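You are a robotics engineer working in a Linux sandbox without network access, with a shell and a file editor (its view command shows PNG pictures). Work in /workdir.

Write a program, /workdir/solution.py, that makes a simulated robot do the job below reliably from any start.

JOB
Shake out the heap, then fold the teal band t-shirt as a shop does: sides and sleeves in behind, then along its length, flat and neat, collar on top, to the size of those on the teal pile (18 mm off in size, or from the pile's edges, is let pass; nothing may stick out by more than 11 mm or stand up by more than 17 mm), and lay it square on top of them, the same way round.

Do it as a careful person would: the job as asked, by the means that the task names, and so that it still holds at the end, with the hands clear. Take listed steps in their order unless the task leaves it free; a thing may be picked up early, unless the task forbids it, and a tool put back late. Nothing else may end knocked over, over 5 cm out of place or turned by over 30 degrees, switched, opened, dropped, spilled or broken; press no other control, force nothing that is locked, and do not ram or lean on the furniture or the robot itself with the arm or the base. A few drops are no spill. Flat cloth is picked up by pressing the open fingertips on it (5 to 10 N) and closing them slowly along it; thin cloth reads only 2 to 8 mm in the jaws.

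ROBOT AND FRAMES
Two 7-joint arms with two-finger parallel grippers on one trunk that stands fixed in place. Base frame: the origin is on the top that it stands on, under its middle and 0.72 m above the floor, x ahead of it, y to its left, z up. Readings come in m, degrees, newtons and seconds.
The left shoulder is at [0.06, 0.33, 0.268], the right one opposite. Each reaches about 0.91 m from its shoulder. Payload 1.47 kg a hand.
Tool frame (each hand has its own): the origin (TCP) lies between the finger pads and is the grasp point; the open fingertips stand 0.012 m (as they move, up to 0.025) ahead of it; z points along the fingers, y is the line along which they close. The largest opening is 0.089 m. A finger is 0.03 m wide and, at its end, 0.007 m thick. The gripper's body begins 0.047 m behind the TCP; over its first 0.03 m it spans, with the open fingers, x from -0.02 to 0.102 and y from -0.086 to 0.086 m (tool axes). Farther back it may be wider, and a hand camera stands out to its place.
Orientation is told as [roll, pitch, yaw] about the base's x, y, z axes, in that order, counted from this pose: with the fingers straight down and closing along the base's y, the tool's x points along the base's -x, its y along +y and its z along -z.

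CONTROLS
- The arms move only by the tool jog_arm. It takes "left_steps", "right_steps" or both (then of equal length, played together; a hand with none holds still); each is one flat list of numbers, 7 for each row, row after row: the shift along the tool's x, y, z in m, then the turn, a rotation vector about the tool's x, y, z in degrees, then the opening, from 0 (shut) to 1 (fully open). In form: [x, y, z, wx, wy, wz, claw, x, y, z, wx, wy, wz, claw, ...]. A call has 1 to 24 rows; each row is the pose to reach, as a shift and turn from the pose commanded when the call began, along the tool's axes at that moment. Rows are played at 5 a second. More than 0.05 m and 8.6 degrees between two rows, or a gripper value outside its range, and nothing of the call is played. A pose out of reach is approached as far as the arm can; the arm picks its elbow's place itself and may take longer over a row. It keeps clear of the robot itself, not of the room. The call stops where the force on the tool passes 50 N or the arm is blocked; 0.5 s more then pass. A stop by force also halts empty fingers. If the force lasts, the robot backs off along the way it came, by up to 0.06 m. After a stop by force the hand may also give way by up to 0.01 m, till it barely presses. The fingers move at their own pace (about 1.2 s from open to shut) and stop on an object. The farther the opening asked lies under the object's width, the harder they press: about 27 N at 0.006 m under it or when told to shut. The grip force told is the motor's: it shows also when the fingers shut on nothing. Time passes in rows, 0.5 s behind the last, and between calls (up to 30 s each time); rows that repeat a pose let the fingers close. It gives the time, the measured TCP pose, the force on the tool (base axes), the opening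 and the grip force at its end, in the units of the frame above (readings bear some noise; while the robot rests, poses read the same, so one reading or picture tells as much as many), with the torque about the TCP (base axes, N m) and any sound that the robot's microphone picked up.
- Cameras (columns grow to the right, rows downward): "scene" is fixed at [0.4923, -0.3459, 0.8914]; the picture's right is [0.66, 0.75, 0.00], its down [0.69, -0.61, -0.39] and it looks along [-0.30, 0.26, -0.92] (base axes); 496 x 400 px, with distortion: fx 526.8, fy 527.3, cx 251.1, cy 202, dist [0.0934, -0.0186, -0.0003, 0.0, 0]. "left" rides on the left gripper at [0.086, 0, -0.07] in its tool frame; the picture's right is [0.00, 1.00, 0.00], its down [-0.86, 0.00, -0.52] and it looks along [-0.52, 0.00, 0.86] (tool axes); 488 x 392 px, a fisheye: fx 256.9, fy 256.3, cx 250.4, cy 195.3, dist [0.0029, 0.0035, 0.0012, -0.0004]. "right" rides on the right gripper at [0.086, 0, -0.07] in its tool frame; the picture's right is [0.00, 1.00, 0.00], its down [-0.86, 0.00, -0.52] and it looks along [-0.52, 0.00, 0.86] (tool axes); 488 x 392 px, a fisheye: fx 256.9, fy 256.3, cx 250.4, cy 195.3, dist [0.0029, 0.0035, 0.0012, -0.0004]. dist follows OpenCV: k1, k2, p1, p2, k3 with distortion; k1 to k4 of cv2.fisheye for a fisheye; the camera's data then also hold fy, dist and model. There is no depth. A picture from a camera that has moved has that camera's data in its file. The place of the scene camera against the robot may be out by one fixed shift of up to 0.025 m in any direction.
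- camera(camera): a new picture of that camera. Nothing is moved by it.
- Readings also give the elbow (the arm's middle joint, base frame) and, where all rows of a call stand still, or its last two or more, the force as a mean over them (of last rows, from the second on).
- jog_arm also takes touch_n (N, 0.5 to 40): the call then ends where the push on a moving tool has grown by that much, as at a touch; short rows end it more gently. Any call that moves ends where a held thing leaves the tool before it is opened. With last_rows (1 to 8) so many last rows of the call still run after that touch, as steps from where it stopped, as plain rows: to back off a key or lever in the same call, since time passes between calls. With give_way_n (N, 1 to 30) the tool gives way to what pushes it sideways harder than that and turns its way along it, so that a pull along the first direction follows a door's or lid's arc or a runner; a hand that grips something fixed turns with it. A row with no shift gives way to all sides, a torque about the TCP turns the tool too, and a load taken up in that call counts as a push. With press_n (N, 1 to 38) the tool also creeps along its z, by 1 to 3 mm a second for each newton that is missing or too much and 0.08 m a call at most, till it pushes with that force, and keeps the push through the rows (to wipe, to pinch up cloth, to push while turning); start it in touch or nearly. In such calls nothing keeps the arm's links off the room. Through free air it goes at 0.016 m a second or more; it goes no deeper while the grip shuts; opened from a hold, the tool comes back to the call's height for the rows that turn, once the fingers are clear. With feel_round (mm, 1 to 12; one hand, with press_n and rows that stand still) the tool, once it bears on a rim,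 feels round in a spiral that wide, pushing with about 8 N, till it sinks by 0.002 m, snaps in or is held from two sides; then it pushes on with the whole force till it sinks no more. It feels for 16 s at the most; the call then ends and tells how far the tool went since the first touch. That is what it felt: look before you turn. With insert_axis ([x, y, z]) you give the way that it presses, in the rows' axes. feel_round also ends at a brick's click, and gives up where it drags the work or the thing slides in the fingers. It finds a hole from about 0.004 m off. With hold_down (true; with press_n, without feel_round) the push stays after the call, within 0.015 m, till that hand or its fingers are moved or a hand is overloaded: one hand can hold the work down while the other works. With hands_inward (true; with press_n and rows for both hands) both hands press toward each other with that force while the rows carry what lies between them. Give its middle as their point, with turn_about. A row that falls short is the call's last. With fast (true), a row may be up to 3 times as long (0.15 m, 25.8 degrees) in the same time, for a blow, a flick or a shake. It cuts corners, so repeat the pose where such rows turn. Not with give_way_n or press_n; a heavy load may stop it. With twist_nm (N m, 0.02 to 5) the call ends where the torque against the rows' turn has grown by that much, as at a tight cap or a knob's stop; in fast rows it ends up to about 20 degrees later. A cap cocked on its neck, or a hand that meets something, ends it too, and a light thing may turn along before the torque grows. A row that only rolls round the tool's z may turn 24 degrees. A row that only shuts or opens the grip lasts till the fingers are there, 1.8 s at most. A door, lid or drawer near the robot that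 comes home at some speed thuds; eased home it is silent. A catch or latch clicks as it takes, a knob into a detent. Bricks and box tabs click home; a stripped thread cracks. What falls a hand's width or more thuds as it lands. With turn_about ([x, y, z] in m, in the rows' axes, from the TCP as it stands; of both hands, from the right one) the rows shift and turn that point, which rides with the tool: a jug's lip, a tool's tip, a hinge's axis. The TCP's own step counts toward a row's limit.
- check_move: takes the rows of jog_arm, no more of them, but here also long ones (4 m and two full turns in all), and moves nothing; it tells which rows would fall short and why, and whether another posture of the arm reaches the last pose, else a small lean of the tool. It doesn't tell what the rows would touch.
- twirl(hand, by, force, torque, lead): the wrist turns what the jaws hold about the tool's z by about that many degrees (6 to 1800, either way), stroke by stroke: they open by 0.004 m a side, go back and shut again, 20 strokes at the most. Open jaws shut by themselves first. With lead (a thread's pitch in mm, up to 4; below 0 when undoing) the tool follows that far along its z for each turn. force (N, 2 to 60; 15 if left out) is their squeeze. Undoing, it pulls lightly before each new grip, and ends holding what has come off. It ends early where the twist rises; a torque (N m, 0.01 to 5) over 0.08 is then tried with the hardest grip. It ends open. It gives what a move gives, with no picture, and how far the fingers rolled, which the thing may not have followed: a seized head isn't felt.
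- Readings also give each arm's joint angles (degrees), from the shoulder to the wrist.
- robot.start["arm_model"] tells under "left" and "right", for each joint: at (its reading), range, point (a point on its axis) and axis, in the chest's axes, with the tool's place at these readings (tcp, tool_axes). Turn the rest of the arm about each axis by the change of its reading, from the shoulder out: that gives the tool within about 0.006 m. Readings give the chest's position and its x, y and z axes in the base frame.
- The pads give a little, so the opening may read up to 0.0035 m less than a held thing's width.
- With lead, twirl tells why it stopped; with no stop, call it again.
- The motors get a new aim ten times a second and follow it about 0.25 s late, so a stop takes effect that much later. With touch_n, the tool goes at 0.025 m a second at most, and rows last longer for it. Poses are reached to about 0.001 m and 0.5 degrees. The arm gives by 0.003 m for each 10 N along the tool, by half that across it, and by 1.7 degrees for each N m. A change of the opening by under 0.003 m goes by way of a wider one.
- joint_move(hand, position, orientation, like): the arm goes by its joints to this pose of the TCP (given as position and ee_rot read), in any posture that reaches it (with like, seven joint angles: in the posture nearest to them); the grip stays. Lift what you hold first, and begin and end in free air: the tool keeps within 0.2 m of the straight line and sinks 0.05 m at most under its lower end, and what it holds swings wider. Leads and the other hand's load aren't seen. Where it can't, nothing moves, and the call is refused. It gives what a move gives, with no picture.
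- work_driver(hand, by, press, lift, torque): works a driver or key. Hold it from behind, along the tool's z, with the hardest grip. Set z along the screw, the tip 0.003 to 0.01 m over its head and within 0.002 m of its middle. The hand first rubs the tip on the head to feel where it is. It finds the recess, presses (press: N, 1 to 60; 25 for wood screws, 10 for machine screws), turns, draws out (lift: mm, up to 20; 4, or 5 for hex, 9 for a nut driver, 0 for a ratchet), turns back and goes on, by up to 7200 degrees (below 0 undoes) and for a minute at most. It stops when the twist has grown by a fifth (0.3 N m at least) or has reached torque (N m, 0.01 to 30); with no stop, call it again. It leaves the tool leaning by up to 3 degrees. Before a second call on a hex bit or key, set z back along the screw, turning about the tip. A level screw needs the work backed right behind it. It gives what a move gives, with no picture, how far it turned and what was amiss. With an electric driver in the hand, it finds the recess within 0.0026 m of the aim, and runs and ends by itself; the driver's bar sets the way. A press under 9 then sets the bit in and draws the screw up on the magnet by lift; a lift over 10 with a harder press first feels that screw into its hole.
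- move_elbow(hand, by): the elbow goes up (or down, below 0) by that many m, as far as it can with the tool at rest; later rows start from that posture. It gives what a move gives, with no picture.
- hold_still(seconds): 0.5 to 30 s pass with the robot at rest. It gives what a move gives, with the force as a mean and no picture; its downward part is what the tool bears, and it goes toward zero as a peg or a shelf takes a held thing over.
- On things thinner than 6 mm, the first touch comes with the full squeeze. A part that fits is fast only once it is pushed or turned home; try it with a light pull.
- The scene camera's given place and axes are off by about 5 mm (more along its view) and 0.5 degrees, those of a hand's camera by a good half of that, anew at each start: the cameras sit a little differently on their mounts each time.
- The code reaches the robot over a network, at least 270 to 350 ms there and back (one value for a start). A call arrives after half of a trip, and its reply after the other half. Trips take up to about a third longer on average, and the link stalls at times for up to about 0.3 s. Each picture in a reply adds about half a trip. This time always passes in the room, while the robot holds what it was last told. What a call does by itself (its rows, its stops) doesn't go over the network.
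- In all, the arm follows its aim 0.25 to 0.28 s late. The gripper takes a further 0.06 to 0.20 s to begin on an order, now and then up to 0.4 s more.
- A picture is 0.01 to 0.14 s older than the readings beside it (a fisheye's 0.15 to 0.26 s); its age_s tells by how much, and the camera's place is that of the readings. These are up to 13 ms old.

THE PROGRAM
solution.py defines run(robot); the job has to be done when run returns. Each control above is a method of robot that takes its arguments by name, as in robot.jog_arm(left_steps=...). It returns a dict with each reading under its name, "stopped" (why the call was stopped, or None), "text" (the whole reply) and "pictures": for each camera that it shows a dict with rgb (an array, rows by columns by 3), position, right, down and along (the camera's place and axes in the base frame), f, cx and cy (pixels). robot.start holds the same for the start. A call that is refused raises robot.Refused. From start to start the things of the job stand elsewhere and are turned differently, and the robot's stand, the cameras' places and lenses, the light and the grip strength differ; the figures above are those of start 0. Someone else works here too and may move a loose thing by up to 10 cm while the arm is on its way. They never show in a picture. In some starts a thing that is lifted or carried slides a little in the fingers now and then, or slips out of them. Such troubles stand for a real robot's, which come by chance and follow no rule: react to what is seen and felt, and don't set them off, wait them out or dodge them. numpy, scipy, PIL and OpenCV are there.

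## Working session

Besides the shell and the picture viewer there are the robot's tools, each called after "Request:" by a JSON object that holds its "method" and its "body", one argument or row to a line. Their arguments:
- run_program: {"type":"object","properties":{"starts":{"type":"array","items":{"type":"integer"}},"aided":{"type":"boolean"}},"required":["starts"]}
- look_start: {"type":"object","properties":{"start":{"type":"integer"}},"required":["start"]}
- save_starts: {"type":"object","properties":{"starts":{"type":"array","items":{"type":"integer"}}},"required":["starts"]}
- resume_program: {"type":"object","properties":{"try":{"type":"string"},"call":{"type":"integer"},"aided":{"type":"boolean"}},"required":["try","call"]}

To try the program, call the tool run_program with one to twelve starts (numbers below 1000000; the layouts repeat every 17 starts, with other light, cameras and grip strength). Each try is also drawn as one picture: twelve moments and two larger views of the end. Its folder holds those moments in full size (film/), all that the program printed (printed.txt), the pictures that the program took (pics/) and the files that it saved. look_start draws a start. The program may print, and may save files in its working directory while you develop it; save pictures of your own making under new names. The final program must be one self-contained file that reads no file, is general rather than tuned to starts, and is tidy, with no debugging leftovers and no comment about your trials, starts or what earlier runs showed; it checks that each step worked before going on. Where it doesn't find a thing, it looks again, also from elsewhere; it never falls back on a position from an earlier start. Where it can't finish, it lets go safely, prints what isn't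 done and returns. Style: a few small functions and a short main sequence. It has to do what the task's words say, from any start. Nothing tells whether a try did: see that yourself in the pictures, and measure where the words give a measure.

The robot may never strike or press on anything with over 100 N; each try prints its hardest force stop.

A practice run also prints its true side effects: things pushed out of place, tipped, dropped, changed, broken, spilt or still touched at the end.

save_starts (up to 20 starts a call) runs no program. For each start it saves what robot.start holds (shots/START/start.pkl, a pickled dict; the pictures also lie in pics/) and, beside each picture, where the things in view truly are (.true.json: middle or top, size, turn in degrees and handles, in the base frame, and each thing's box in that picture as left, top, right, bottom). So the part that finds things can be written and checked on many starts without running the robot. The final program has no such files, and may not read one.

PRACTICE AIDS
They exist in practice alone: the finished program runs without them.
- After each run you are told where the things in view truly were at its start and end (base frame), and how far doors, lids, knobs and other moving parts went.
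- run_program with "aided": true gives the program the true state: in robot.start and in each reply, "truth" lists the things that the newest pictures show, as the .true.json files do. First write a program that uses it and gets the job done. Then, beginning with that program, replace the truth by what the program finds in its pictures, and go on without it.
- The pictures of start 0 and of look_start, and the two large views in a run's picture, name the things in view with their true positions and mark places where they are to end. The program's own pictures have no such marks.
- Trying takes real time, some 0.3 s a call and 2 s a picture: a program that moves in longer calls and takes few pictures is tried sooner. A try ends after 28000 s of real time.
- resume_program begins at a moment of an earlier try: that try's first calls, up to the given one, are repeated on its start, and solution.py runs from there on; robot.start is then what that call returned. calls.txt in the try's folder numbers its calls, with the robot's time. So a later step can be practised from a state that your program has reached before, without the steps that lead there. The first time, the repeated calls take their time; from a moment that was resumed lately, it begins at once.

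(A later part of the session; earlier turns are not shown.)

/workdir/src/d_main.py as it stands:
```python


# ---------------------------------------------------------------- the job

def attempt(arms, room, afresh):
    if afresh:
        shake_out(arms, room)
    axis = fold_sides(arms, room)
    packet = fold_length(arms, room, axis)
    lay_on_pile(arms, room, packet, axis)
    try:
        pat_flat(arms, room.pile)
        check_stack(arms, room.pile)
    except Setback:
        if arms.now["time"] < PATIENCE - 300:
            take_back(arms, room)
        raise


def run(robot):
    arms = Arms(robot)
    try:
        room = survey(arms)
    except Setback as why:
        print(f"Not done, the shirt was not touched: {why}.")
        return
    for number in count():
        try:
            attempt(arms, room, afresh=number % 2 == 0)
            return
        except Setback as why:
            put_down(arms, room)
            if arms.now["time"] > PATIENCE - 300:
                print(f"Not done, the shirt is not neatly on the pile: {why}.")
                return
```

```bash
cd /workdir && ls . dev dev/src* && cat dev/build.sh && wc -l dev/src/*.py solution.py
```

```text
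.:
dev
pics
runs
shots
solution.py
src
start0
view

dev:
acts.py
big.py
brief.py
build.sh
c1.py
cal2.py
cal3.py
chair.py
data.py
dry.py
ev.py
fake.py
height.py
kin.py
last.py
lg.py
lib0.py
lib1.py
m1.py
m2.py
mont.py
ortho.py
ov.py
pile_t.py
sheet.py
spans.py
src_tuck
src_v019
src_v022
states.py
tail.py
util.py
x1.py
x2.py
x3.py
x4.py
zoom.py

dev/src_tuck:
a_arms.py
b_see.py
c_act.py
d_main.py
y_var.py
z_debug.py

dev/src_v019:
a_arms.py
b_see.py
c_act.py
d_main.py
y_var.py
z_debug.py
zz_exp.py

dev/src_v022:
a_arms.py
b_see.py
c_act.py
d_main.py
y_var.py
z_debug.py
zz_exp.py
cd /workdir/src; cat a_arms.py b_see.py c_act.py d_main.py y_var.py z_debug.py > ../solution.py
  872 solution.py
  872 totalwc: 'dev/src/*.py': No such file or directory
```

```bash
cd /workdir && cat dev/src/a_arms.py dev/src/b_see.py
```

```text
cat: dev/src/a_arms.py: No such file or directory
cat: dev/src/b_see.py: No such file or directory
```

```bash
cd /workdir && wc -l src/*.py && cat src/a_arms.py src/b_see.py
```

```text
  141 src/a_arms.py
  201 src/b_see.py
  405 src/c_act.py
   35 src/d_main.py
    3 src/y_var.py
   87 src/z_debug.py
  872 total
"""Shake out a heaped t-shirt, fold it as a shop does and lay it on the pile.

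Points and directions on the table are complex numbers: x + iy in the base frame.
"""
from contextlib import suppress
from itertools import combinations, count, product
from types import SimpleNamespace

import cv2
import numpy as np
from scipy import ndimage
from scipy.spatial.transform import Rotation as Rot

HANDS = ("left", "right")
SIDE = {"left": 1, "right": -1}
SHOULDER = {hand: 0.06 + 0.33j * SIDE[hand] for hand in HANDS}
UP = np.array([0.0, 0.0, 1.0])
TIP = 0.0245                      # the nearly shut fingertips, ahead of the TCP
WIDTH, LENGTH, PILE_TOP = 0.215, 0.244, 0.041
LEEWAY, STICK_OUT = 0.018, 0.011
STRIP = 0.202                     # between the side creases; the layers widen it again
FOLD = 0.115                      # from the shirt's middle to where a side is pinched for its crease
PATIENCE = 1100                   # seconds after which nothing new is begun


class Setback(Exception):
    """A step did not work; the shirt has to be put down and looked at again."""


# ---------------------------------------------------------------- moving

def unit(z):
    return z / abs(z)


def xyz(p, z=0.0):
    return np.array([p.real, p.imag, z])


def upright(heading):
    """The tool with its fingers straight down and its camera toward heading."""
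    return Rot.from_euler("xz", [np.pi, np.angle(heading)])


def pose(hand, p, z, heading=None, lean=0j, claw=None):
    """The fingertips at p and height z. They lean by lean (degrees), and to or from the shoulder as the reach asks."""
    out = unit(p - SHOULDER[hand])
    tilts = lean + np.array(sorted(range(-35, 66), key=abs)) * out
    turns = Rot.from_rotvec(xyz(-1j) * tilts.real[:, None] + xyz(1) * tilts.imag[:, None], degrees=True)
    wrist = xyz(p - SHOULDER[hand], z - 0.268) + turns.apply((0.247 + TIP) * UP - 0.076 * xyz(out))
    far = np.linalg.norm(wrist, axis=1)
    turn = turns[int(np.max([far - 0.62, 0.17 - far, 0.11 - wrist @ xyz(out), 0 * far], axis=0).argmin())]
    twist = 0 if heading is None else np.clip(np.angle(heading / out), -2.5, 2.5)
    return xyz(p, z) + TIP * turn.apply(UP), turn * upright(out * np.exp(1j * twist)), claw


class Arms:
    """Keeps the commanded poses and turns goals in the base frame into rows."""

    def __init__(self, robot):
        self.robot, self.now = robot, dict(robot.start)
        self.pos, self.rot, self.claw = {}, {}, {}
        for hand in HANDS:
            self.sync(hand)
            self.claw[hand] = 0.0 if self.now[hand + "_grasp_force"] > 5 else 1.0

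    def sync(self, hand):
        push = self.now[hand + "_wrist_force"][2]
        self.pos[hand] = np.array(self.now[hand + "_position"]) - UP * 0.0003 * push * (push > 2)
        self.rot[hand] = Rot.from_euler("xyz", self.now[hand + "_ee_rot"], degrees=True) * upright(-1)

    def tips(self, hand):
        return self.pos[hand] + self.rot[hand].apply(TIP * UP)

    def at(self, hand):
        return complex(*self.tips(hand)[:2])

    def heading(self, hand):
        return unit(complex(*self.rot[hand].apply([1, 0, 0])[:2]))

    def raised(self, hand, z=0.27):
        return pose(hand, self.at(hand), z, self.heading(hand)) if self.tips(hand)[2] < z else ()

    def holds(self, hand):
        return self.claw[hand] == 0 and self.now[hand + "_grip_width"] > 0.001

    def call(self, control, **arguments):
        try:
            self.now.update(getattr(self.robot, control)(**arguments))
        except self.robot.Refused as why:
            raise Setback(str(why)) from None

    def play(self, rows, **options):
        """rows: for each hand, a (position, rotation, claw) for each row."""
        for first in range(0, len(next(iter(rows.values()))), 24):
            part = {hand: poses[first:first + 24] for hand, poses in rows.items()}
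            steps = {}
            for hand, poses in part.items():
                back = self.rot[hand].inv()
                steps[hand + "_steps"] = [float(v) for p, r, claw in poses for v in
                                          (*back.apply(p - self.pos[hand]), *(back * r).as_rotvec(degrees=True), claw)]
            self.call("jog_arm", **steps, **options)
            stopped = self.now["stopped"]
            for hand, poses in part.items():
                self.pos[hand], self.rot[hand], self.claw[hand] = poses[-1]
                short = np.linalg.norm(self.pos[hand] - self.now[hand + "_position"])
                if stopped or "press_n" in options or short > 0.008:
                    self.sync(hand)
                if short > 0.03 and not options:
                    stopped = stopped or f"the {hand} hand fell short"
            if stopped and "touch_n" in options and "as was asked" in stopped:
                return
            if stopped:
                raise Setback(stopped)

    def go(self, goals, step=0.045, **options):
        """goals: for each hand, a list of (position, rotation, claw); what is None or left out stays."""
        rows = {hand: [(self.pos[hand], self.rot[hand], self.claw[hand])] for hand in goals}
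        for k in range(max(map(len, goals.values()))):
            legs = {}
            for hand, way in goals.items():
                old = rows[hand][-1]
                goal = (*(way[k] if k < len(way) else ()), None, None, None)
                p, r, claw = (o if g is None else g for g, o in zip(goal, old))
                legs[hand] = old, p - old[0], (old[1].inv() * r).as_rotvec(), claw
            n = max(int(np.ceil(max(np.linalg.norm(shift) / step, np.linalg.norm(spin) / 0.145, 1)))
                    for _, shift, spin, _ in legs.values())
            for hand, (old, shift, spin, claw) in legs.items():
                rows[hand] += [(old[0] + shift * t, old[1] * Rot.from_rotvec(spin * t), claw) for t in np.arange(1, n + 1) / n]
        self.play({hand: poses[1:] for hand, poses in rows.items()}, **options)

    def swing(self, hand, goal):
        """Goes by the joints, into the posture that leaves the wrist free to turn both ways."""
        azimuth = np.angle(complex(*goal[0][:2]) - SHOULDER[hand], deg=True)
        self.call("joint_move", hand=hand, position=goal[0].tolist(), like=[float(-SIDE[hand] * azimuth), 0, 0, 90, 0, 70, 0],
                  orientation=(goal[1] * upright(-1).inv()).as_euler("xyz", degrees=True).tolist())
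        self.sync(hand)

    def picture(self, camera):
        return self.robot.camera(camera=camera)["pictures"][camera]


# ---------------------------------------------------------------- seeing

CELL, CORNER = 0.002, 0.85 + 0.65j
GRID = CORNER - CELL * (np.arange(450)[:, None] + 1j * np.arange(660))

# The flat shirt, from the middle of its neck: real toward the hem, imaginary across.
NECK, SLEEVE, HEM = 0.055j, 0.118 + 0.27j, 0.48 + 0.174j
TOP_EDGE = np.array([0.018 - 0.094j, 0.008 - 0.07j, -NECK, 0.011 - 0.03j, 0.015, 0.011 + 0.03j, NECK,
                     0.008 + 0.07j, 0.045 + 0.165j, SLEEVE, 0.19 + 0.226j])
NOTCH = np.r_[TOP_EDGE[:8], TOP_EDGE[0].conjugate()]
HEM_CORNER = np.array([HEM - 0.12, HEM, HEM - 0.12j])


def from_above(pic, z):
    """The fisheye picture laid on GRID at height z."""
    rays = np.dstack([GRID.real, GRID.imag, np.full(GRID.shape, z)]) - pic["position"]
    x, y, depth = (rays @ pic[axis] for axis in ("right", "down", "along"))
    r = np.hypot(x, y) + 1e-12
    t = np.arctan2(r, depth)
    scale = t * np.polyval([*pic["dist"][3::-1], 1], t * t) / r
    return cv2.remap(pic["rgb"], (x * scale * pic["f"] + pic["cx"]).astype("f4"),
                     (y * scale * pic["fy"] + pic["cy"]).astype("f4"), cv2.INTER_LINEAR)


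def greenness(pic, z):
    """Green against red, counted from the table's: about 0.56 on the shirt, 0.8 on the pile; nan where unseen."""
    rgb = from_above(pic, z)
    red, green, _ = np.moveaxis(np.log(cv2.GaussianBlur(rgb, (0, 0), 0.7) + 4.0), -1, 0)
    seen = ndimage.binary_erosion(rgb.any(axis=2), iterations=2)
    near = seen & (abs(GRID.real - 0.33) < 0.18) & (abs(GRID.imag) < 0.4)
    bright = near & (red >= np.percentile(red[near], 75))
    return np.where(seen, green - red - np.median((green - red)[bright]), np.nan)


def largest(mask):
    labels, count = ndimage.label(mask)
    return labels == 1 + np.bincount(labels.ravel(), minlength=2)[1:].argmax() if count else mask


def hull(mask):
    filled = np.zeros(mask.shape, "u1")
    if mask.any():
        cv2.fillConvexPoly(filled, cv2.convexHull(cv2.findNonZero(mask.astype("u1"))), 1)
    return filled > 0


def pile_patch(green):
    """The cells where the pile shows."""
    shirt = ndimage.binary_opening((green > 0.35) & (green < 0.66), iterations=6)
    return hull(largest(ndimage.binary_opening(green > 0.7, iterations=3))) & ~shirt


def inside(mask, p):
    cell = (CORNER - np.asarray(p)) / CELL
    return mask[np.clip(np.rint(cell.real).astype(int), 0, mask.shape[0] - 1),
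                np.clip(np.rint(cell.imag).astype(int), 0, mask.shape[1] - 1)]


def resample(line):
    way = np.r_[0, np.cumsum(abs(np.diff(line)))]
    return np.interp(np.arange(0, way[-1], 0.004), way, line)


def outline(mask):
    """The edge of the mask, clockwise."""
    col, row = max(cv2.findContours(mask.astype("u1"), cv2.RETR_EXTERNAL, cv2.CHAIN_APPROX_NONE)[0], key=len)[:, 0].T
    edge = ndimage.gaussian_filter1d(GRID[row, col], 1.5, mode="wrap")
    if (edge.conj() * np.roll(edge, -1)).imag.sum() > 0:
        edge = edge[::-1]
    return resample(np.r_[edge, edge[0]])


def cloth(green, within, folded=False):
    """The largest teal thing: its mask, outline, area, and the places where its print shows."""
    teal = within & (green > 0.2) & ndimage.binary_dilation(green > 0.35, iterations=2)
    mask = ndimage.binary_closing(teal, iterations=2) | teal
    mask = largest(ndimage.binary_opening(ndimage.binary_fill_holes(mask), iterations=1))
    if folded:
        mask = hull(mask)
    if mask.sum() * CELL ** 2 < 0.005:
        return None
    ink = ndimage.binary_erosion(mask, iterations=4) & ~teal
    return SimpleNamespace(mask=mask, edge=outline(mask), area=mask.sum() * CELL ** 2, ink=GRID[ink],
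                           face_up=ink.sum() * CELL ** 2 > 0.0008)


def rectangle(thing, long_side=None):
    """The rectangle round a thing: centre, axis (toward its print's side), length and width."""
    axes = np.exp(1j * np.radians(np.arange(0, 90, 0.5)))
    local = thing.edge[None] / axes[:, None]
    axis = axes[(np.ptp(local.real, axis=1) * np.ptp(local.imag, axis=1)).argmin()]
    toward = thing.ink.mean() - thing.edge.mean() if long_side is None else long_side
    axis = max(axis * 1j ** np.arange(4), key=lambda a: (toward / a).real)
    local = thing.edge / axis
    (near, far), (right, left) = np.percentile(local.real, [3, 95]), np.percentile(local.imag, [7, 93])
    return SimpleNamespace(centre=axis * complex(near + far, right + left) / 2, axis=axis, length=far - near, width=left - right)


def beyond(box, p):
    """How far p lies outside the box; below 0 inside it."""
    local = (p - box.centre) / box.axis
    return np.maximum(abs(local.real) - box.length / 2, abs(local.imag) - box.width / 2)


def match(edge, pattern, far):
    """Lays the pattern on the edge from each of its points, as far as the table goes: misfit, origin and axis of each."""
    pattern = resample(pattern)
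    runs = edge[(np.arange(len(edge))[:, None] + np.arange(len(pattern))) % len(edge)]
    weights = np.cumprod(runs.real < far - 0.005, axis=1) + 1e-6

    def mean(values):
        return (weights * values).sum(axis=1, keepdims=True) / weights.sum(axis=1, keepdims=True)
    middles, shapes = mean(runs), pattern - mean(pattern)
    axes = unit(mean((runs - middles) * shapes.conj()))
    misfit = np.sqrt(mean(abs(runs - middles - axes * shapes) ** 2))[:, 0] + 0.02 * (1 - weights.mean(axis=1)) ** 2
    return misfit, (middles - axes * mean(pattern))[:, 0], axes[:, 0]


def fit_side(shirt, sign, far):
    """Where the neck, sleeve and hem corner of one side of the flat shirt fit the outline best, and at what cost."""
    def mirror(p):
        return p if sign > 0 else np.conj(p)
    (whole, *_), (notch, *_), (top, necks, top_axes), (low, origins, low_axes) = (
        match(shirt.edge[::sign], mirror(pattern), far) for pattern in (TOP_EDGE, NOTCH, TOP_EDGE[:-2], HEM_CORNER))
    hems = origins + low_axes * mirror(HEM)
    gap = abs(hems - (necks + top_axes * mirror(HEM))[:, None])
    body = mirror((np.linspace(0.08, 0.3, 5)[:, None] + 1j * np.linspace(0, 0.14, 4)).ravel())
    bare = 1 - inside(shirt.mask, necks[:, None] + top_axes[:, None] * body).mean(axis=1)
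    cost = (whole + 2 * notch + 0.02 * bare)[:, None] + 0.25 * low + 0.04 * gap + 0.004 * abs(np.angle(low_axes / top_axes[:, None]))
    i, j = np.unravel_index(cost.argmin(), cost.shape)
    i, j = (min((k + np.arange(-n, n + 1)) % len(low), key=misfit.__getitem__) for k, misfit, n in ((i, top, 4), (j, low, 8)))
    axis = unit((hems[j] - necks[i]) / mirror(HEM))
    return SimpleNamespace(
        cost=cost.min(), sign=sign, axis=axis, out=axis * 1j * sign, neck=necks[i], top_axis=top_axes[i],
        hem=hems[j], low_axis=low_axes[j], square=low[j] < 0.008,
        flat=top[i] < 0.004 and low[j] < 0.005 and abs(abs(hems[j] - necks[i]) - abs(HEM)) < 0.02,
        hem_left=is_left(hems[j], hems[j] - 0.43 * axis))


def find_side(shirt, far):
    """The side that shows best; rather the far one, and rather one whose hem is for the left hand."""
    return min((fit_side(shirt, sign, far) for sign in (1, -1)), key=lambda s: s.cost - 0.004 * (s.out.real + s.hem_left))


def on_top_edge(side, p):
    """Where a point of the flat shirt's upper part lies."""
    return side.neck + side.top_axis * complex(p.real, p.imag * side.sign)


def is_left(p, q):
    """Whether p rather than q is for the left hand; on the right of the table that hand takes the farther."""
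    return ((p - q) / (1j + max(-(p + q).imag, 0))).real > 0


def first_crease(shirt, side):
    """The line of the other side's fold, if that lies straight and where it belongs: a point and its direction."""
    local = (shirt.edge - side.neck) / side.axis
    along, across = local.real, local.imag * side.sign
    part = (across < -0.06) & (along > 0.07) & (along < HEM.real - 0.035)
    if part.sum() < 60:
        return None
    line = np.polyfit(along[part], across[part], 1)
    off = np.polyval(line, along) - across
    if abs(np.polyval(line, [0.04, HEM.real]) + STRIP / 2).max() > 0.014 or off.max() > 0.012 or off[part].min() < -0.012:
        return None
    return side.neck + side.out * line[1], unit(side.axis + side.out * line[0])


def entry(shirt, p, way, depth):
    """The point that lies depth inside the cloth's edge, on the line through p along way."""
    line = p + way * np.arange(-0.06, 0.1, 0.001)
    return line[inside(shirt.mask, line).argmax()] + way * depth


def hold_spot(shirt, p, across, room):
    """The free place on the table nearest to p where both fingertips, closing along across, stand on cloth."""
    places = GRID[shirt.mask & (GRID.real < room.far - 0.02) & (GRID.imag > room.right + 0.04) & (beyond(room.pile, GRID) > 0.03)]
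    if not len(places):
        raise Setback("the shirt lies out of reach")
    tips = across * np.array([0.026 + 0.006j, 0.026 - 0.006j, -0.026 + 0.006j, -0.026 - 0.006j, 0.012j, -0.012j])
    off = (~inside(shirt.mask, places[:, None] + tips)).sum(axis=1)
    return places[(abs(places - p) + 0.012 * off).argmin()]


def corner_pair(shirt, held):
    """Two corners of the outline with the cloth on one side of them, other than the two held last.

    A pair on the right tends to bring the neck to the right; after a short hold, which is one by the hem, a pair on the left.
    """
    edge, places = outline(hull(shirt.mask)), GRID[shirt.mask][::10]
    turn = -np.angle((np.roll(edge, -10) - edge) / (edge - np.roll(edge, 10)))
    peaks = np.flatnonzero((turn == ndimage.maximum_filter1d(turn, 21, mode="wrap")) & (turn > 0.7))
    leftward = 1 if abs(held[0] - held[1]) < 0.36 else -1
    scores = {}
    for i, j in combinations(peaks, 2):
        p, q = edge[i], edge[j]
        share = (((places - p) / (q - p)).imag > 0).mean()
        if 0.26 < abs(p - q) < 0.57 and not all(min(abs(p - old), abs(q - old)) < 0.1 for old in held):
            scores[p, q] = min(turn[i], 1.7) + min(turn[j], 1.7) - 6 * min(share, 1 - share) + 2 * leftward * (p + q).imag
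    return max(scores, key=scores.get, default=None)
```

```bash
cd /workdir && cat src/c_act.py src/d_main.py src/y_var.py src/z_debug.py
```

```text
# ---------------------------------------------------------------- looking

def view(hand, p, z=0.48):
    return pose(hand, p, z, lean=14 * unit(p - SHOULDER[hand]), claw=1.0)


def view_over(hand, p, z):
    """The hand's camera straight over p."""
    return view(hand, p - 0.055 * unit(p - SHOULDER[hand]), z)


def park(hand):
    return view(hand, 0.3 + 0.33j if hand == "left" else 0.3 - 0.5j, 0.4)


def find_pile(arms, near, beside=False):
    """The pile's rectangle, seen from right above it. beside: the cells that the shirt covers."""
    places = [near, near - 0.15, near + 0.15j - 0.05]
    for _ in range(5):
        arms.go({"left": [view_over("left", places[0], 0.4)]})
        green = greenness(arms.picture("left"), PILE_TOP - 0.01)
        patch = pile_patch(green)
        pile = cloth(green, patch | ndimage.binary_dilation(patch, iterations=20) & ~np.array(beside), folded=True)
        if pile is None or not pile.face_up:
            places.append(places.pop(0))
            continue
        box = rectangle(pile)
        if abs(box.centre - places[0]) < 0.03:
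            return SimpleNamespace(centre=box.centre, axis=box.axis, length=LENGTH, width=WIDTH)
        places[0] = box.centre
    raise Setback("the pile is not in sight")


def survey(arms):
    """Where the table ends, where the pile lies, and the middle of the free part between them."""
    arms.swing("right", view("right", 0.36 - 0.3j, 0.43))
    arms.swing("left", view("left", 0.36 + 0.25j, 0.4))
    green = greenness(arms.picture("right"), 0.0)
    table = ndimage.binary_opening(ndimage.median_filter(np.nan_to_num(green, nan=-1) > -0.06, 5), iterations=3)
    steps = np.arange(0, 0.55, CELL)
    far, right = (np.median([steps[inside(table, p + way * steps).argmin()] for p in starts])
                  for way, starts in ((1, 0.3 - 1j * np.linspace(0, 0.33, 12)), (-1j, np.linspace(0.2, 0.5, 12) - 0.1j)))
    pile = find_pile(arms, 0.5 + 0.28j)
    left = (pile.centre + pile.axis * (np.array([-1, 1]) * LENGTH - 1j * WIDTH) / 2).imag.min()
    return SimpleNamespace(far=0.3 + far, right=-0.1 - right, pile=pile, middle=max(left - 0.275, -0.1 - right + 0.27))


def find_shirt(arms, room, hand, z=0.004, folded=False):
    green = greenness(arms.picture(hand), z)
    table = (GRID.real < room.far + 0.03) & (GRID.imag > room.right - 0.03)
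    return cloth(green, table & ~ndimage.binary_dilation(pile_patch(green), iterations=6), folded)


def look(arms, room, z=0.004, over=None):
    """Lifts the hands clear and finds the shirt with the right hand's camera, else with the left's."""
    for hand, other, middle in (("right", "left", room.middle - 0.06), ("left", "right", room.middle + 0.2)):
        goals = {hand: view(hand, complex(0.37, middle)) if over is None else view_over(hand, over, 0.33), other: park(other)}
        arms.go({h: [arms.raised(h), goal] for h, goal in goals.items()})
        shirt = find_shirt(arms, room, hand, z, folded=over is not None)
        if shirt:
            return shirt
    raise Setback("the shirt is not in sight")


def neat_box(thing, axis, length, what):
    """The rectangle round the folded shirt, if that fills it and has the right size."""
    box = rectangle(thing, axis)
    if (abs(box.length - length) > LEEWAY or abs(box.width - WIDTH) > LEEWAY
            or beyond(box, thing.edge).max() > STICK_OUT or thing.area < 0.92 * box.length * box.width):
        raise Setback(f"the {what} is not neat")
    return box


# ---------------------------------------------------------------- holding cloth

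def check(arms, hands):
    if not all(arms.holds(hand) for hand in hands):
        raise Setback("a hand holds no cloth")


def pinch(arms, spots, thick=0.006, force=7):
    """Presses the open fingertips on the cloth and shuts them. spots: for each hand, a place and a heading."""
    goals = {}
    for hand, (p, heading) in spots.items():
        at, rot, _ = pose(hand, p, thick, heading)
        at += UP * (abs(rot.as_matrix()[2, :2]) @ [0.015, 0.024])
        apart = p - np.mean([spot[0] for spot in spots.values()])
        wide = 0.4 * apart if abs(apart) < 0.14 else 0j
        goals[hand] = [pose(hand, p + wide, z, heading, claw=0.45) for z in (0.27, 0.1)] + [(at + 0.012 * UP, rot), (at,)]
    for claw in (0.45, 0.65):
        arms.go(goals)
        arms.play({hand: [(arms.pos[hand], arms.rot[hand], c) for c in (claw, claw, 0.0)] for hand in goals}, press_n=force)
        goals = {hand: [(*way[-2], 0.65), way[-1]] for hand, way in goals.items() if not arms.holds(hand)}
        if not goals:
            return
    raise Setback("the fingers took no cloth")


def clamp(arms, spots):
    """Takes the edge of a stack: the outer finger stays on the table while the inner one draws all layers against it.

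    spots: for each hand, a place on the edge, the way inward and a heading.
    """
    def stage(hand, gap):
        edge, inward, heading = spots[hand]
        lean = np.arcsin(0.006 / (gap + 0.007))
        middle = edge + inward * (0.0144 - 0.1 * gap)
        return *pose(hand, middle, (gap / 2 + 0.007) * np.sin(lean) - 0.0015, heading, np.degrees(lean) * inward)[:2], gap / 0.089
    ways = {}
    for hand, (edge, inward, heading) in spots.items():
        at, rot, claw = stage(hand, 0.054)
        ways[hand] = [pose(hand, edge - 0.03 * inward, 0.25, heading, 8 * inward, claw), (at + 0.03 * UP, rot), (at + 0.008 * UP,), (at,)]
    arms.go(ways)
    arms.play({hand: [stage(hand, gap) for gap in np.linspace(0.054, 0.014, 8)] + [(*stage(hand, 0.014)[:2], 0.0)] * 2 for hand in spots})
    check(arms, spots)


def let_go(arms, hands):
    """Opens the fingers and draws them back along themselves."""
    arms.go({hand: [(None, None, 0.4), (arms.pos[hand] + arms.rot[hand].apply([0, 0, -0.04]),)] for hand in hands})


def brush_off(arms, strokes):
    """Opens the fingers and brushes the edge that they held down flat as they rise."""
    line = unit(arms.at("left") - arms.at("right"))
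    arms.go({hand: [(None, None, 0.4), (arms.pos[hand] + xyz(stroke, 0.012),), (arms.pos[hand] + xyz(stroke, 0.03),),
                    (arms.pos[hand] + xyz(stroke + 0.02 * SIDE[hand] * line, 0.06),)] for hand, stroke in strokes.items()}, step=0.025)


def shake(arms, hands, stroke):
    arms.play({hand: [(arms.pos[hand] - np.array(stroke) * k, arms.rot[hand], 0.0) for k in (1, 0, 1, 0)] for hand in hands}, fast=True)
    check(arms, hands)


class Pair:
    """Both hands on the cloth. line points from the right hand to the left; twists turn it into each hand's heading."""

    def __init__(self, arms, twists=(-1, 1)):
        self.arms, self.twist = arms, dict(zip(HANDS, twists))
        left, right = (arms.at(hand) for hand in HANDS)
        self.half, self.line = np.linalg.norm(arms.tips("left") - arms.tips("right")) / 2, unit(left - right)
        self.centre, self.z = (left + right) / 2, max(arms.tips(hand)[2] for hand in HANDS)

    @classmethod
    def take(cls, arms, left, right):
        if abs(left - right) < 0.2:
            raise Setback("the hands would come too near each other")
        pinch(arms, {"left": (left, unit(right - left)), "right": (right, unit(left - right))}, thick=0.008)
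        return cls(arms)

    def carry(self, *stations, step=0.045):
        """stations: (centre, height, line) each."""
        goals = {hand: [] for hand in HANDS}
        for centre, z, line in stations:
            turn = np.angle(line / self.line)
            n = int(max(np.hypot(abs(centre - self.centre) + abs(turn) * self.half, z - self.z) / step, abs(turn) / 0.13)) + 1
            for t, hand in product(np.arange(1, n + 1) / n, HANDS):
                now = self.line * np.exp(1j * turn * t)
                goals[hand].append(pose(hand, self.centre + (centre - self.centre) * t + SIDE[hand] * self.half * now,
                                        self.z + (z - self.z) * t, self.twist[hand] * now))
            self.centre, self.z, self.line = centre, z, line
        self.arms.go(goals, step=0.0495)
        check(self.arms, HANDS)

    def stretch(self):
        """Draws the left hand away till the cloth is taut."""
        arms = self.arms
        end = pose("left", arms.at("right") + 0.56 * self.line, self.z, self.twist["left"] * self.line)
        arms.go({"left": [end]}, step=0.015, touch_n=2)
        self.half = abs(arms.at("left") - arms.at("right")) / 2 - 0.006
        self.carry((self.centre, self.z, self.line))


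# ---------------------------------------------------------------- shaking out

def spread(pair, room, hang, line=1j):
    """Lifts the shirt, shakes it and lays it down, drawing it toward the robot till it lies smooth."""
    pair.carry((pair.centre, pair.z + 0.1, pair.line), (0.45 + 1j * room.middle, hang + 0.1, 1j))
    pair.stretch()
    shake(pair.arms, HANDS, [0.1, 0, 0.06])
    pair.half = min(pair.half, 0.245)
    y = max(room.middle, room.right + 0.045 + pair.half)
    start = complex(0.69, y + 0.15 * -line.real)
    end = complex(np.clip(room.far - 0.38, 0.23, 0.26), y) + pair.half * line.real
    pair.carry((start, hang + 0.03, line))
    pair.carry((start, hang, line), (start + (hang - 0.04) * unit(end - start), 0.04, line), (end, 0.012, line))
    let_go(pair.arms, HANDS)


def trail(arms, room, hand, hang):
    """Lets the shirt hang from one hand, shakes it and draws it out along the table, toward that hand's side."""
    other, side = HANDS[hand == "left"], SIDE[hand]
    middle, run = complex(0.38, room.middle), min(hang, 0.41)
    heading = 1j if hand == "right" else None
    arms.go({hand: [arms.raised(hand), pose(hand, middle, hang + 0.1, heading)], other: [arms.raised(other), park(other)]})
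    shake(arms, [hand], [0, 0, 0.13])
    way = [(0, 0.08), (0, 0.025), (0.5, 0.025), (1, 0.025)]
    arms.go({hand: [pose(hand, middle + 1j * side * (run * t - 0.2), hang + up - run * t, heading) for t, up in way]})
    check(arms, [hand])


def pinch_end(arms, room, hand, shirt):
    """Pinches that end of the shirt which lies on the hand's side."""
    if shirt is None:
        raise Setback("the shirt's end is not in sight")
    tip = shirt.edge[(shirt.edge.imag * SIDE[hand]).argmax()]
    inward = unit(GRID[shirt.mask & (abs(GRID - tip) < 0.06)].mean() - tip)
    spot = hold_spot(shirt, tip, 1j * inward, room)
    if abs(spot - arms.at(HANDS[hand == "left"])) < 0.25 and any(map(arms.holds, HANDS)):
        raise Setback("the shirt hangs too short")
    pinch(arms, {hand: (spot, max(inward, -inward, key=lambda h: (h / (0.5 - 1j * SIDE[hand])).real))}, thick=0.012)


def grab_heap(arms, room, shirt):
    """Shuts the left hand on the top of the heap, lower each time that it finds nothing."""
    top = GRID[shirt.mask][ndimage.distance_transform_edt(shirt.mask)[shirt.mask].argmax()]
    base = PILE_TOP if beyond(room.pile, top) < 0.03 else 0
    arms.go({"left": [pose("left", top, 0.25, claw=0.5)]})
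    for z in (0.06, 0.035) if shirt.area < 0.04 else ():
        arms.go({"left": [pose("left", top, base + z, claw=0.5), (None, None, 0.0)]})
        if arms.now["left_grip_width"] > 0.002:
            return
        arms.go({"left": [(None, None, 0.5)]})
    pinch(arms, {"left": (top, None)}, thick=base + 0.02)


def shake_out(arms, room, by_end=False):
    """Hangs the shirt up, then from the end that hung lowest, and spreads it between that and the next lowest."""
    shirt = look(arms, room, 0.02)
    arms.go({"right": [park("right")]})
    if by_end:
        pinch_end(arms, room, "left", shirt)
    else:
        grab_heap(arms, room, shirt)
    trail(arms, room, "left", 0.52 if by_end else 0.34)
    let_go(arms, ["left"])
    pinch_end(arms, room, "right", look(arms, room))
    trail(arms, room, "right", 0.56)
    arms.go({"left": [view("left", complex(0.35, room.middle + 0.17), 0.34)]})
    pinch_end(arms, room, "left", find_shirt(arms, room, "left"))
    spread(Pair(arms), room, 0.335)


def best_corners(shirt, side, held):
    """The corners to open the shirt by: sleeve and hem, or both sleeves if it has to be turned round."""
    if side.cost > 0.028:
        return corner_pair(shirt, held)
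    return on_top_edge(side, 0.11 + 0.3j), side.hem if side.hem_left else on_top_edge(side, 0.06 - 0.32j)


def lay_by_corners(arms, room, shirt, corners):
    p, q = (hold_spot(shirt, corner, 1j * unit(corners[0] - corners[1]), room) for corner in corners)
    spread(Pair.take(arms, *((p, q) if is_left(p, q) else (q, p))), room, 0.425)


# ---------------------------------------------------------------- folding

def lay_by_side(arms, room, shirt, side):
    """Takes the shirt by the fold line of one side; if it lay front up, that side so comes to hang behind."""
    shoulder = entry(shirt, on_top_edge(side, 0.025 + 1j * FOLD), side.top_axis, 0.02)
    hem = side.hem + 0.03 * (side.axis + side.out)
    if side.square:
        hem = entry(shirt, side.hem - (HEM.imag - FOLD) * side.low_axis * 1j * side.sign, -side.low_axis, 0.018)
    pair = Pair.take(arms, *(hold_spot(shirt, p, side.out, room) for p in (hem, shoulder)))
    spread(pair, room, 0.355, 1j * np.exp(0.14j))


def fold_over(arms, moves, rise, height, **how):
    """Pinches an edge and carries it over in an arc. moves: for each hand, start, end, heading and the lean at the end."""
    pinch(arms, {hand: (start, heading) for hand, (start, _, heading, _) in moves.items()}, **how)
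    n = int(max(abs(end - start) for start, end, *_ in moves.values()) / 0.025) + 1
    arms.go({hand: [pose(hand, start + (end - start) * (1 - np.cos(np.pi * t)) / 2,
                         0.004 + height * t + rise * abs(end - start) / 2 * np.sin(np.pi * t), heading, lean * t * unit(start - end))
                    for t in np.arange(1, n + 1) / n] for hand, (start, end, heading, lean) in moves.items()}, step=0.0495)
    check(arms, HANDS)
    brush_off(arms, {hand: 0.012 * unit(end - start) for hand, (start, end, *_) in moves.items()})


def fold_second_side(arms, room, shirt, side, crease):
    """Folds the open side of the shirt, which lies front down, over its back."""
    start, along = crease
    out, moves = along * 1j * side.sign, {}
    for hand, near, depth, roll in (("left", side.hem - 0.02 * along, 0.008, 0.024),
                                    ("right", on_top_edge(side, 0.127 + 0.262j), 0.005, 0.029)):
        spot = entry(shirt, near, -out, depth)
        spot -= out * max(spot.real - room.far + 0.02, 0)
        flap = ((spot - start) / out).real - STRIP
        moves[hand] = spot, spot - out * (2 * flap - roll), -SIDE[hand] * along, 25
    fold_over(arms, moves, 0.7, 0.008)


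def fold_sides(arms, room):
    """Spreads the shirt anew till it lies front down with one side on its back, then folds the other side in.

    Returns the way from collar to hem.
    """
    behind, by_side = False, 0
    for step in count(1):
        if arms.now["time"] > PATIENCE:
            raise Setback("the shirt does not come to lie flat")
        held = [arms.at(hand) for hand in HANDS]
        shirt = look(arms, room)
        side = find_side(shirt, room.far)
        crease = behind and side.flat and not shirt.face_up and first_crease(shirt, side)
        if crease:
            fold_second_side(arms, room, shirt, side, crease)
            return crease[1]
        by_side = by_side + 1 if side.hem_left and side.cost < 0.0175 - 0.003 * by_side else 0
        behind = by_side and shirt.face_up
        corners = shirt.area > 0.066 and step % 8 and best_corners(shirt, side, held)
        if by_side:
            lay_by_side(arms, room, shirt, side)
        elif corners:
            lay_by_corners(arms, room, shirt, corners)
        else:
            shake_out(arms, room, by_end=step % 2 and np.ptp(shirt.edge.imag) > 0.3)


def end_spots(strip, box, way, depth):
    """The places that lie depth inside one end of the strip, near its two edges, the far one first."""
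    inward, end = -way * box.axis, box.centre + way * box.axis * box.length / 2
    outs = sorted((1j * box.axis, -1j * box.axis), key=lambda out: -out.real)
    sides = (entry(strip, end + 0.05 * inward + out * box.width / 2, -out, 0.02) for out in outs)
    return [entry(strip, p - 0.04 * inward, inward, depth) for p in sides]


def fold_length(arms, room, axis):
    """Rolls the collar's half over the hem's, low enough to keep the sleeves in; returns where the packet lies."""
    strip = look(arms, room, 0.007)
    box = neat_box(strip, axis, HEM.real, "strip")
    starts = end_spots(strip, box, -1, 0.006)
    shoulders = ((np.mean(starts) - box.centre) / box.axis).real + box.length / 2
    shift = np.mean(end_spots(strip, box, 1, shoulders + 0.042)) - np.mean(starts)
    moves = {hand: (p, p + shift, -1j * box.axis, lean) for hand, p, lean in zip(HANDS, starts, (25, 5))}
    fold_over(arms, moves, 0.28, 0.016, thick=0.012, force=8)
    return box.centre + box.axis * box.length / 4


# ---------------------------------------------------------------- stacking

def lay_on_pile(arms, room, near, axis):
    """Takes the folded shirt by its sides, near the collar, and draws it on to the pile."""
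    shirt = look(arms, room, 0.016, near)
    packet = neat_box(shirt, -axis, LENGTH, "packet")
    pile = room.pile = find_pile(arms, room.pile.centre, ndimage.binary_dilation(shirt.mask, iterations=5))
    across, hold = packet.axis * 1j, 0.06 - packet.length / 2
    clamp(arms, {hand: (packet.centre + hold * packet.axis + side * across * packet.width / 2, -side * across, side * packet.axis)
                 for hand, side in SIDE.items()})
    aim = pile.axis * np.exp(0.05j)          # the hanging packet lags behind the hands' turn
    start, end, line = pile.centre + aim * (LENGTH / 2 - 0.02), pile.centre + aim * hold, aim * 1j
    pair = Pair(arms, (-1j, 1j))
    pair.carry((pair.centre + 0.04 * packet.axis, 0.1, pair.line), step=0.035)
    pair.carry((pair.centre + 0.09 * packet.axis, 0.26, pair.line), (start, 0.26, line), step=0.035)
    pair.carry((start, PILE_TOP + 0.17, line), (end, PILE_TOP + 0.014, line), step=0.025)
    brush_off(arms, {hand: 0.012 * side * line for hand, side in SIDE.items()})
    arms.go({"left": [arms.raised("left")], "right": [pose("right", complex(0.36, room.middle), 0.27)]})


def pat_flat(arms, pile):
    spots = pile.centre + pile.axis * np.array([-0.03 + 0.07j, 0.03 + 0.07j, 0.088 + 0.07j, 0.04,
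                                                0.088 - 0.07j, 0.03 - 0.07j, -0.03 - 0.07j])
    arms.go({"left": [pose("left", p, PILE_TOP + z, pile.axis, claw=0.45) for p in spots for z in (0.055, 0.02, 0.01, 0.01, 0.055)]})


def check_stack(arms, pile):
    """Looks down along both sides of the pile: the shirt on it has to be neat, front up, and in line with its edges."""
    greens = []
    for side in (1, -1):
        arms.go({"left": [arms.raised("left"), view_over("left", pile.centre + 0.07j * side * pile.axis, 0.27)]})
        greens.append(greenness(arms.picture("left"), PILE_TOP + 0.014))
    green, near = np.fmin(*greens), beyond(pile, GRID) < 0.1
    stack, shirt = (cloth(green, within, folded=True) for within in (near, near & ~ndimage.binary_opening(green > 0.68)))
    if shirt is None or not shirt.face_up:
        raise Setback("the shirt does not lie front up on the pile")
    box = neat_box(shirt, pile.axis, LENGTH, "shirt on the pile")
    corners = np.array([1 + 1j, 1 - 1j, -1 - 1j, -1 + 1j]) / 2
    ours, theirs = (b.centre + b.axis * (corners.real * b.length + 1j * corners.imag * b.width) for b in (box, pile))
    off = (ours - theirs) / pile.axis
    if max(*abs(off.real), *abs(off.imag), beyond(box, stack.edge).max() - 0.008) > LEEWAY:
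        raise Setback("the shirt does not lie square on the pile")


def take_back(arms, room):
    """Takes the shirt off the pile again."""
    pinch(arms, {"left": (room.pile.centre, None)}, thick=PILE_TOP + 0.025)
    arms.go({"left": [pose("left", room.pile.centre, 0.45)]})


def put_down(arms, room):
    """Lays down whatever is still held, over the free part of the table, and draws the hands back."""
    lifted = [hand for hand in HANDS if arms.holds(hand) and arms.tips(hand)[2] > 0.06]
    with suppress(Setback):
        if lifted:
            let_go(arms, [HANDS[lifted[0] == "left"]])
            trail(arms, room, lifted[0], 0.42)
    for hand in HANDS:
        with suppress(Setback):
            let_go(arms, [hand])
    with suppress(Setback):
        arms.go({hand: [arms.raised(hand), park(hand)] for hand in HANDS})
    for hand in HANDS:
        with suppress(Setback):
            arms.swing(hand, park(hand))


# ---------------------------------------------------------------- the job

def attempt(arms, room, afresh):
    if afresh:
        shake_out(arms, room)
    axis = fold_sides(arms, room)
    packet = fold_length(arms, room, axis)
    lay_on_pile(arms, room, packet, axis)
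    try:
        pat_flat(arms, room.pile)
        check_stack(arms, room.pile)
    except Setback:
        if arms.now["time"] < PATIENCE - 300:
            take_back(arms, room)
        raise


def run(robot):
    arms = Arms(robot)
    try:
        room = survey(arms)
    except Setback as why:
        print(f"Not done, the shirt was not touched: {why}.")
        return
    for number in count():
        try:
            attempt(arms, room, afresh=number % 2 == 0)
            return
        except Setback as why:
            put_down(arms, room)
            if arms.now["time"] > PATIENCE - 300:
                print(f"Not done, the shirt is not neatly on the pile: {why}.")
                return


PATIENCE = 640


# ---- development only
import os, re, time as _time
LOG = open("log.txt", "a") if "runs" in os.getcwd() else None
START = int(re.findall(r"start(\d+)", os.getcwd())[-1]) if "start" in os.getcwd() else int(os.environ.get("START", 0))
T0 = _time.time()
np.set_printoptions(precision=4, suppress=True)


def brief(x):
    if isinstance(x, SimpleNamespace):
        return {k: brief(v) for k, v in vars(x).items() if k not in ("mask", "edge", "ink")}
    return np.round(x, 4).tolist() if isinstance(x, (float, complex, np.ndarray, np.generic)) and not isinstance(x, np.bool_) else x


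def say(*a):
    print(*map(brief, a), file=LOG, flush=True)


def hook(name, before=None, after=None):
    f = globals()[name]
    def g(*a, **k):
        if before: before(*a, **k)
        r = f(*a, **k)
        if after: after(r, *a, **k)
        return r
    globals()[name] = g


def _neat(thing, axis, length, what):
    box = rectangle(thing, axis)
    local = (thing.edge - box.centre) / box.axis
    say(what.upper().split()[-1].replace("PILE", "STACK"), box, "beyond %.4f fill %.3f" % (beyond(box, thing.edge).max(), thing.area / box.length / box.width),
        [round(1000 * np.ptp(local.imag[abs(local.real - u * box.length) < 0.01])) for u in np.linspace(-0.42, 0.45, 7)])


def _crease(r, shirt, side):
    local = (shirt.edge - side.neck) / side.axis
    along, across = local.real, local.imag * side.sign
    part = (across < -0.06) & (along > 0.07) & (along < HEM.real - 0.035)
    if part.sum() >= 60:
        line = np.polyfit(along[part], across[part], 1); off = np.polyval(line, along) - across
        say("  crease", np.polyval(line, [0.04, HEM.real]) + STRIP / 2, off.max(), off[part].min())


hook("survey", after=lambda r, *a: say("ROOM far=%.4f right=%.4f middle=%.4f" % (r.far, r.right, r.middle), r.pile))
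hook("find_side", after=lambda r, shirt, far: say("SEEN area %.3f up %s" % (shirt.area, shirt.face_up), r))
hook("first_crease", after=_crease)
hook("find_pile", after=lambda r, *a: say("  pile", r))
hook("neat_box", _neat)
hook("lay_by_corners", lambda arms, room, shirt, c: say("CORNERS", np.array(c)))
hook("shake_out", lambda arms, room, by_end=False: say("ENDSHAKE" if by_end else "SHAKE"))
for _n, _t in (("lay_by_side", "SIDE"), ("fold_second_side", "FOLD"), ("take_back", "TAKEBACK"), ("pat_flat", "PAT")):
    hook(_n, lambda *a, _t=_t: say(_t))
hook("check_stack", after=lambda *a: say("DONE"))
_init = Setback.__init__
Setback.__init__ = lambda self, *a: (say("SETBACK", *a), _init(self, *a))[1]


class Logged:
    def __init__(self, robot):
        self.r, self.start, self.Refused, self.n = robot, robot.start, robot.Refused, 0

    def __getattr__(self, name):
        def call(**k):
            r = getattr(self.r, name)(**k)
            self.n += 1
            hands = [h for h in HANDS if h + "_steps" in k or k.get("hand") == h]
            opts = {a: b for a, b in k.items() if "steps" not in a and name != "joint_move"}
            notes = [l for l in r.get("text", "").split("\n") if re.search("reach|thud|short", l)]
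            say("  [%4.0f] t=%.1f #%d %s %s" % (_time.time() - T0, r.get("time", -1), self.n, name, len(k[hands[0] + "_steps"]) // 7 if name == "jog_arm" else ""), opts or "",
                (r.get("stopped") or "").split(";")[0].replace("the force on the tool changed by as much as was asked", "touch"),
                *["%s %s F%s w%.1f q%s" % (h[0].upper(), r[h + "_position"], r[h + "_wrist_force"], 1000 * r[h + "_grip_width"], np.round(r[h + "_joint angles"]).astype(int).tolist()) for h in hands], *notes)
            if name == "camera":
                for o in r.get("truth") or []:
                    if "band" in o["name"]:
                        say("     truth", {a: b for a, b in o.items() if a not in ("name", "box")})
            return r
        return call


_run = run


def run(robot):
    _run(Logged(robot))
```

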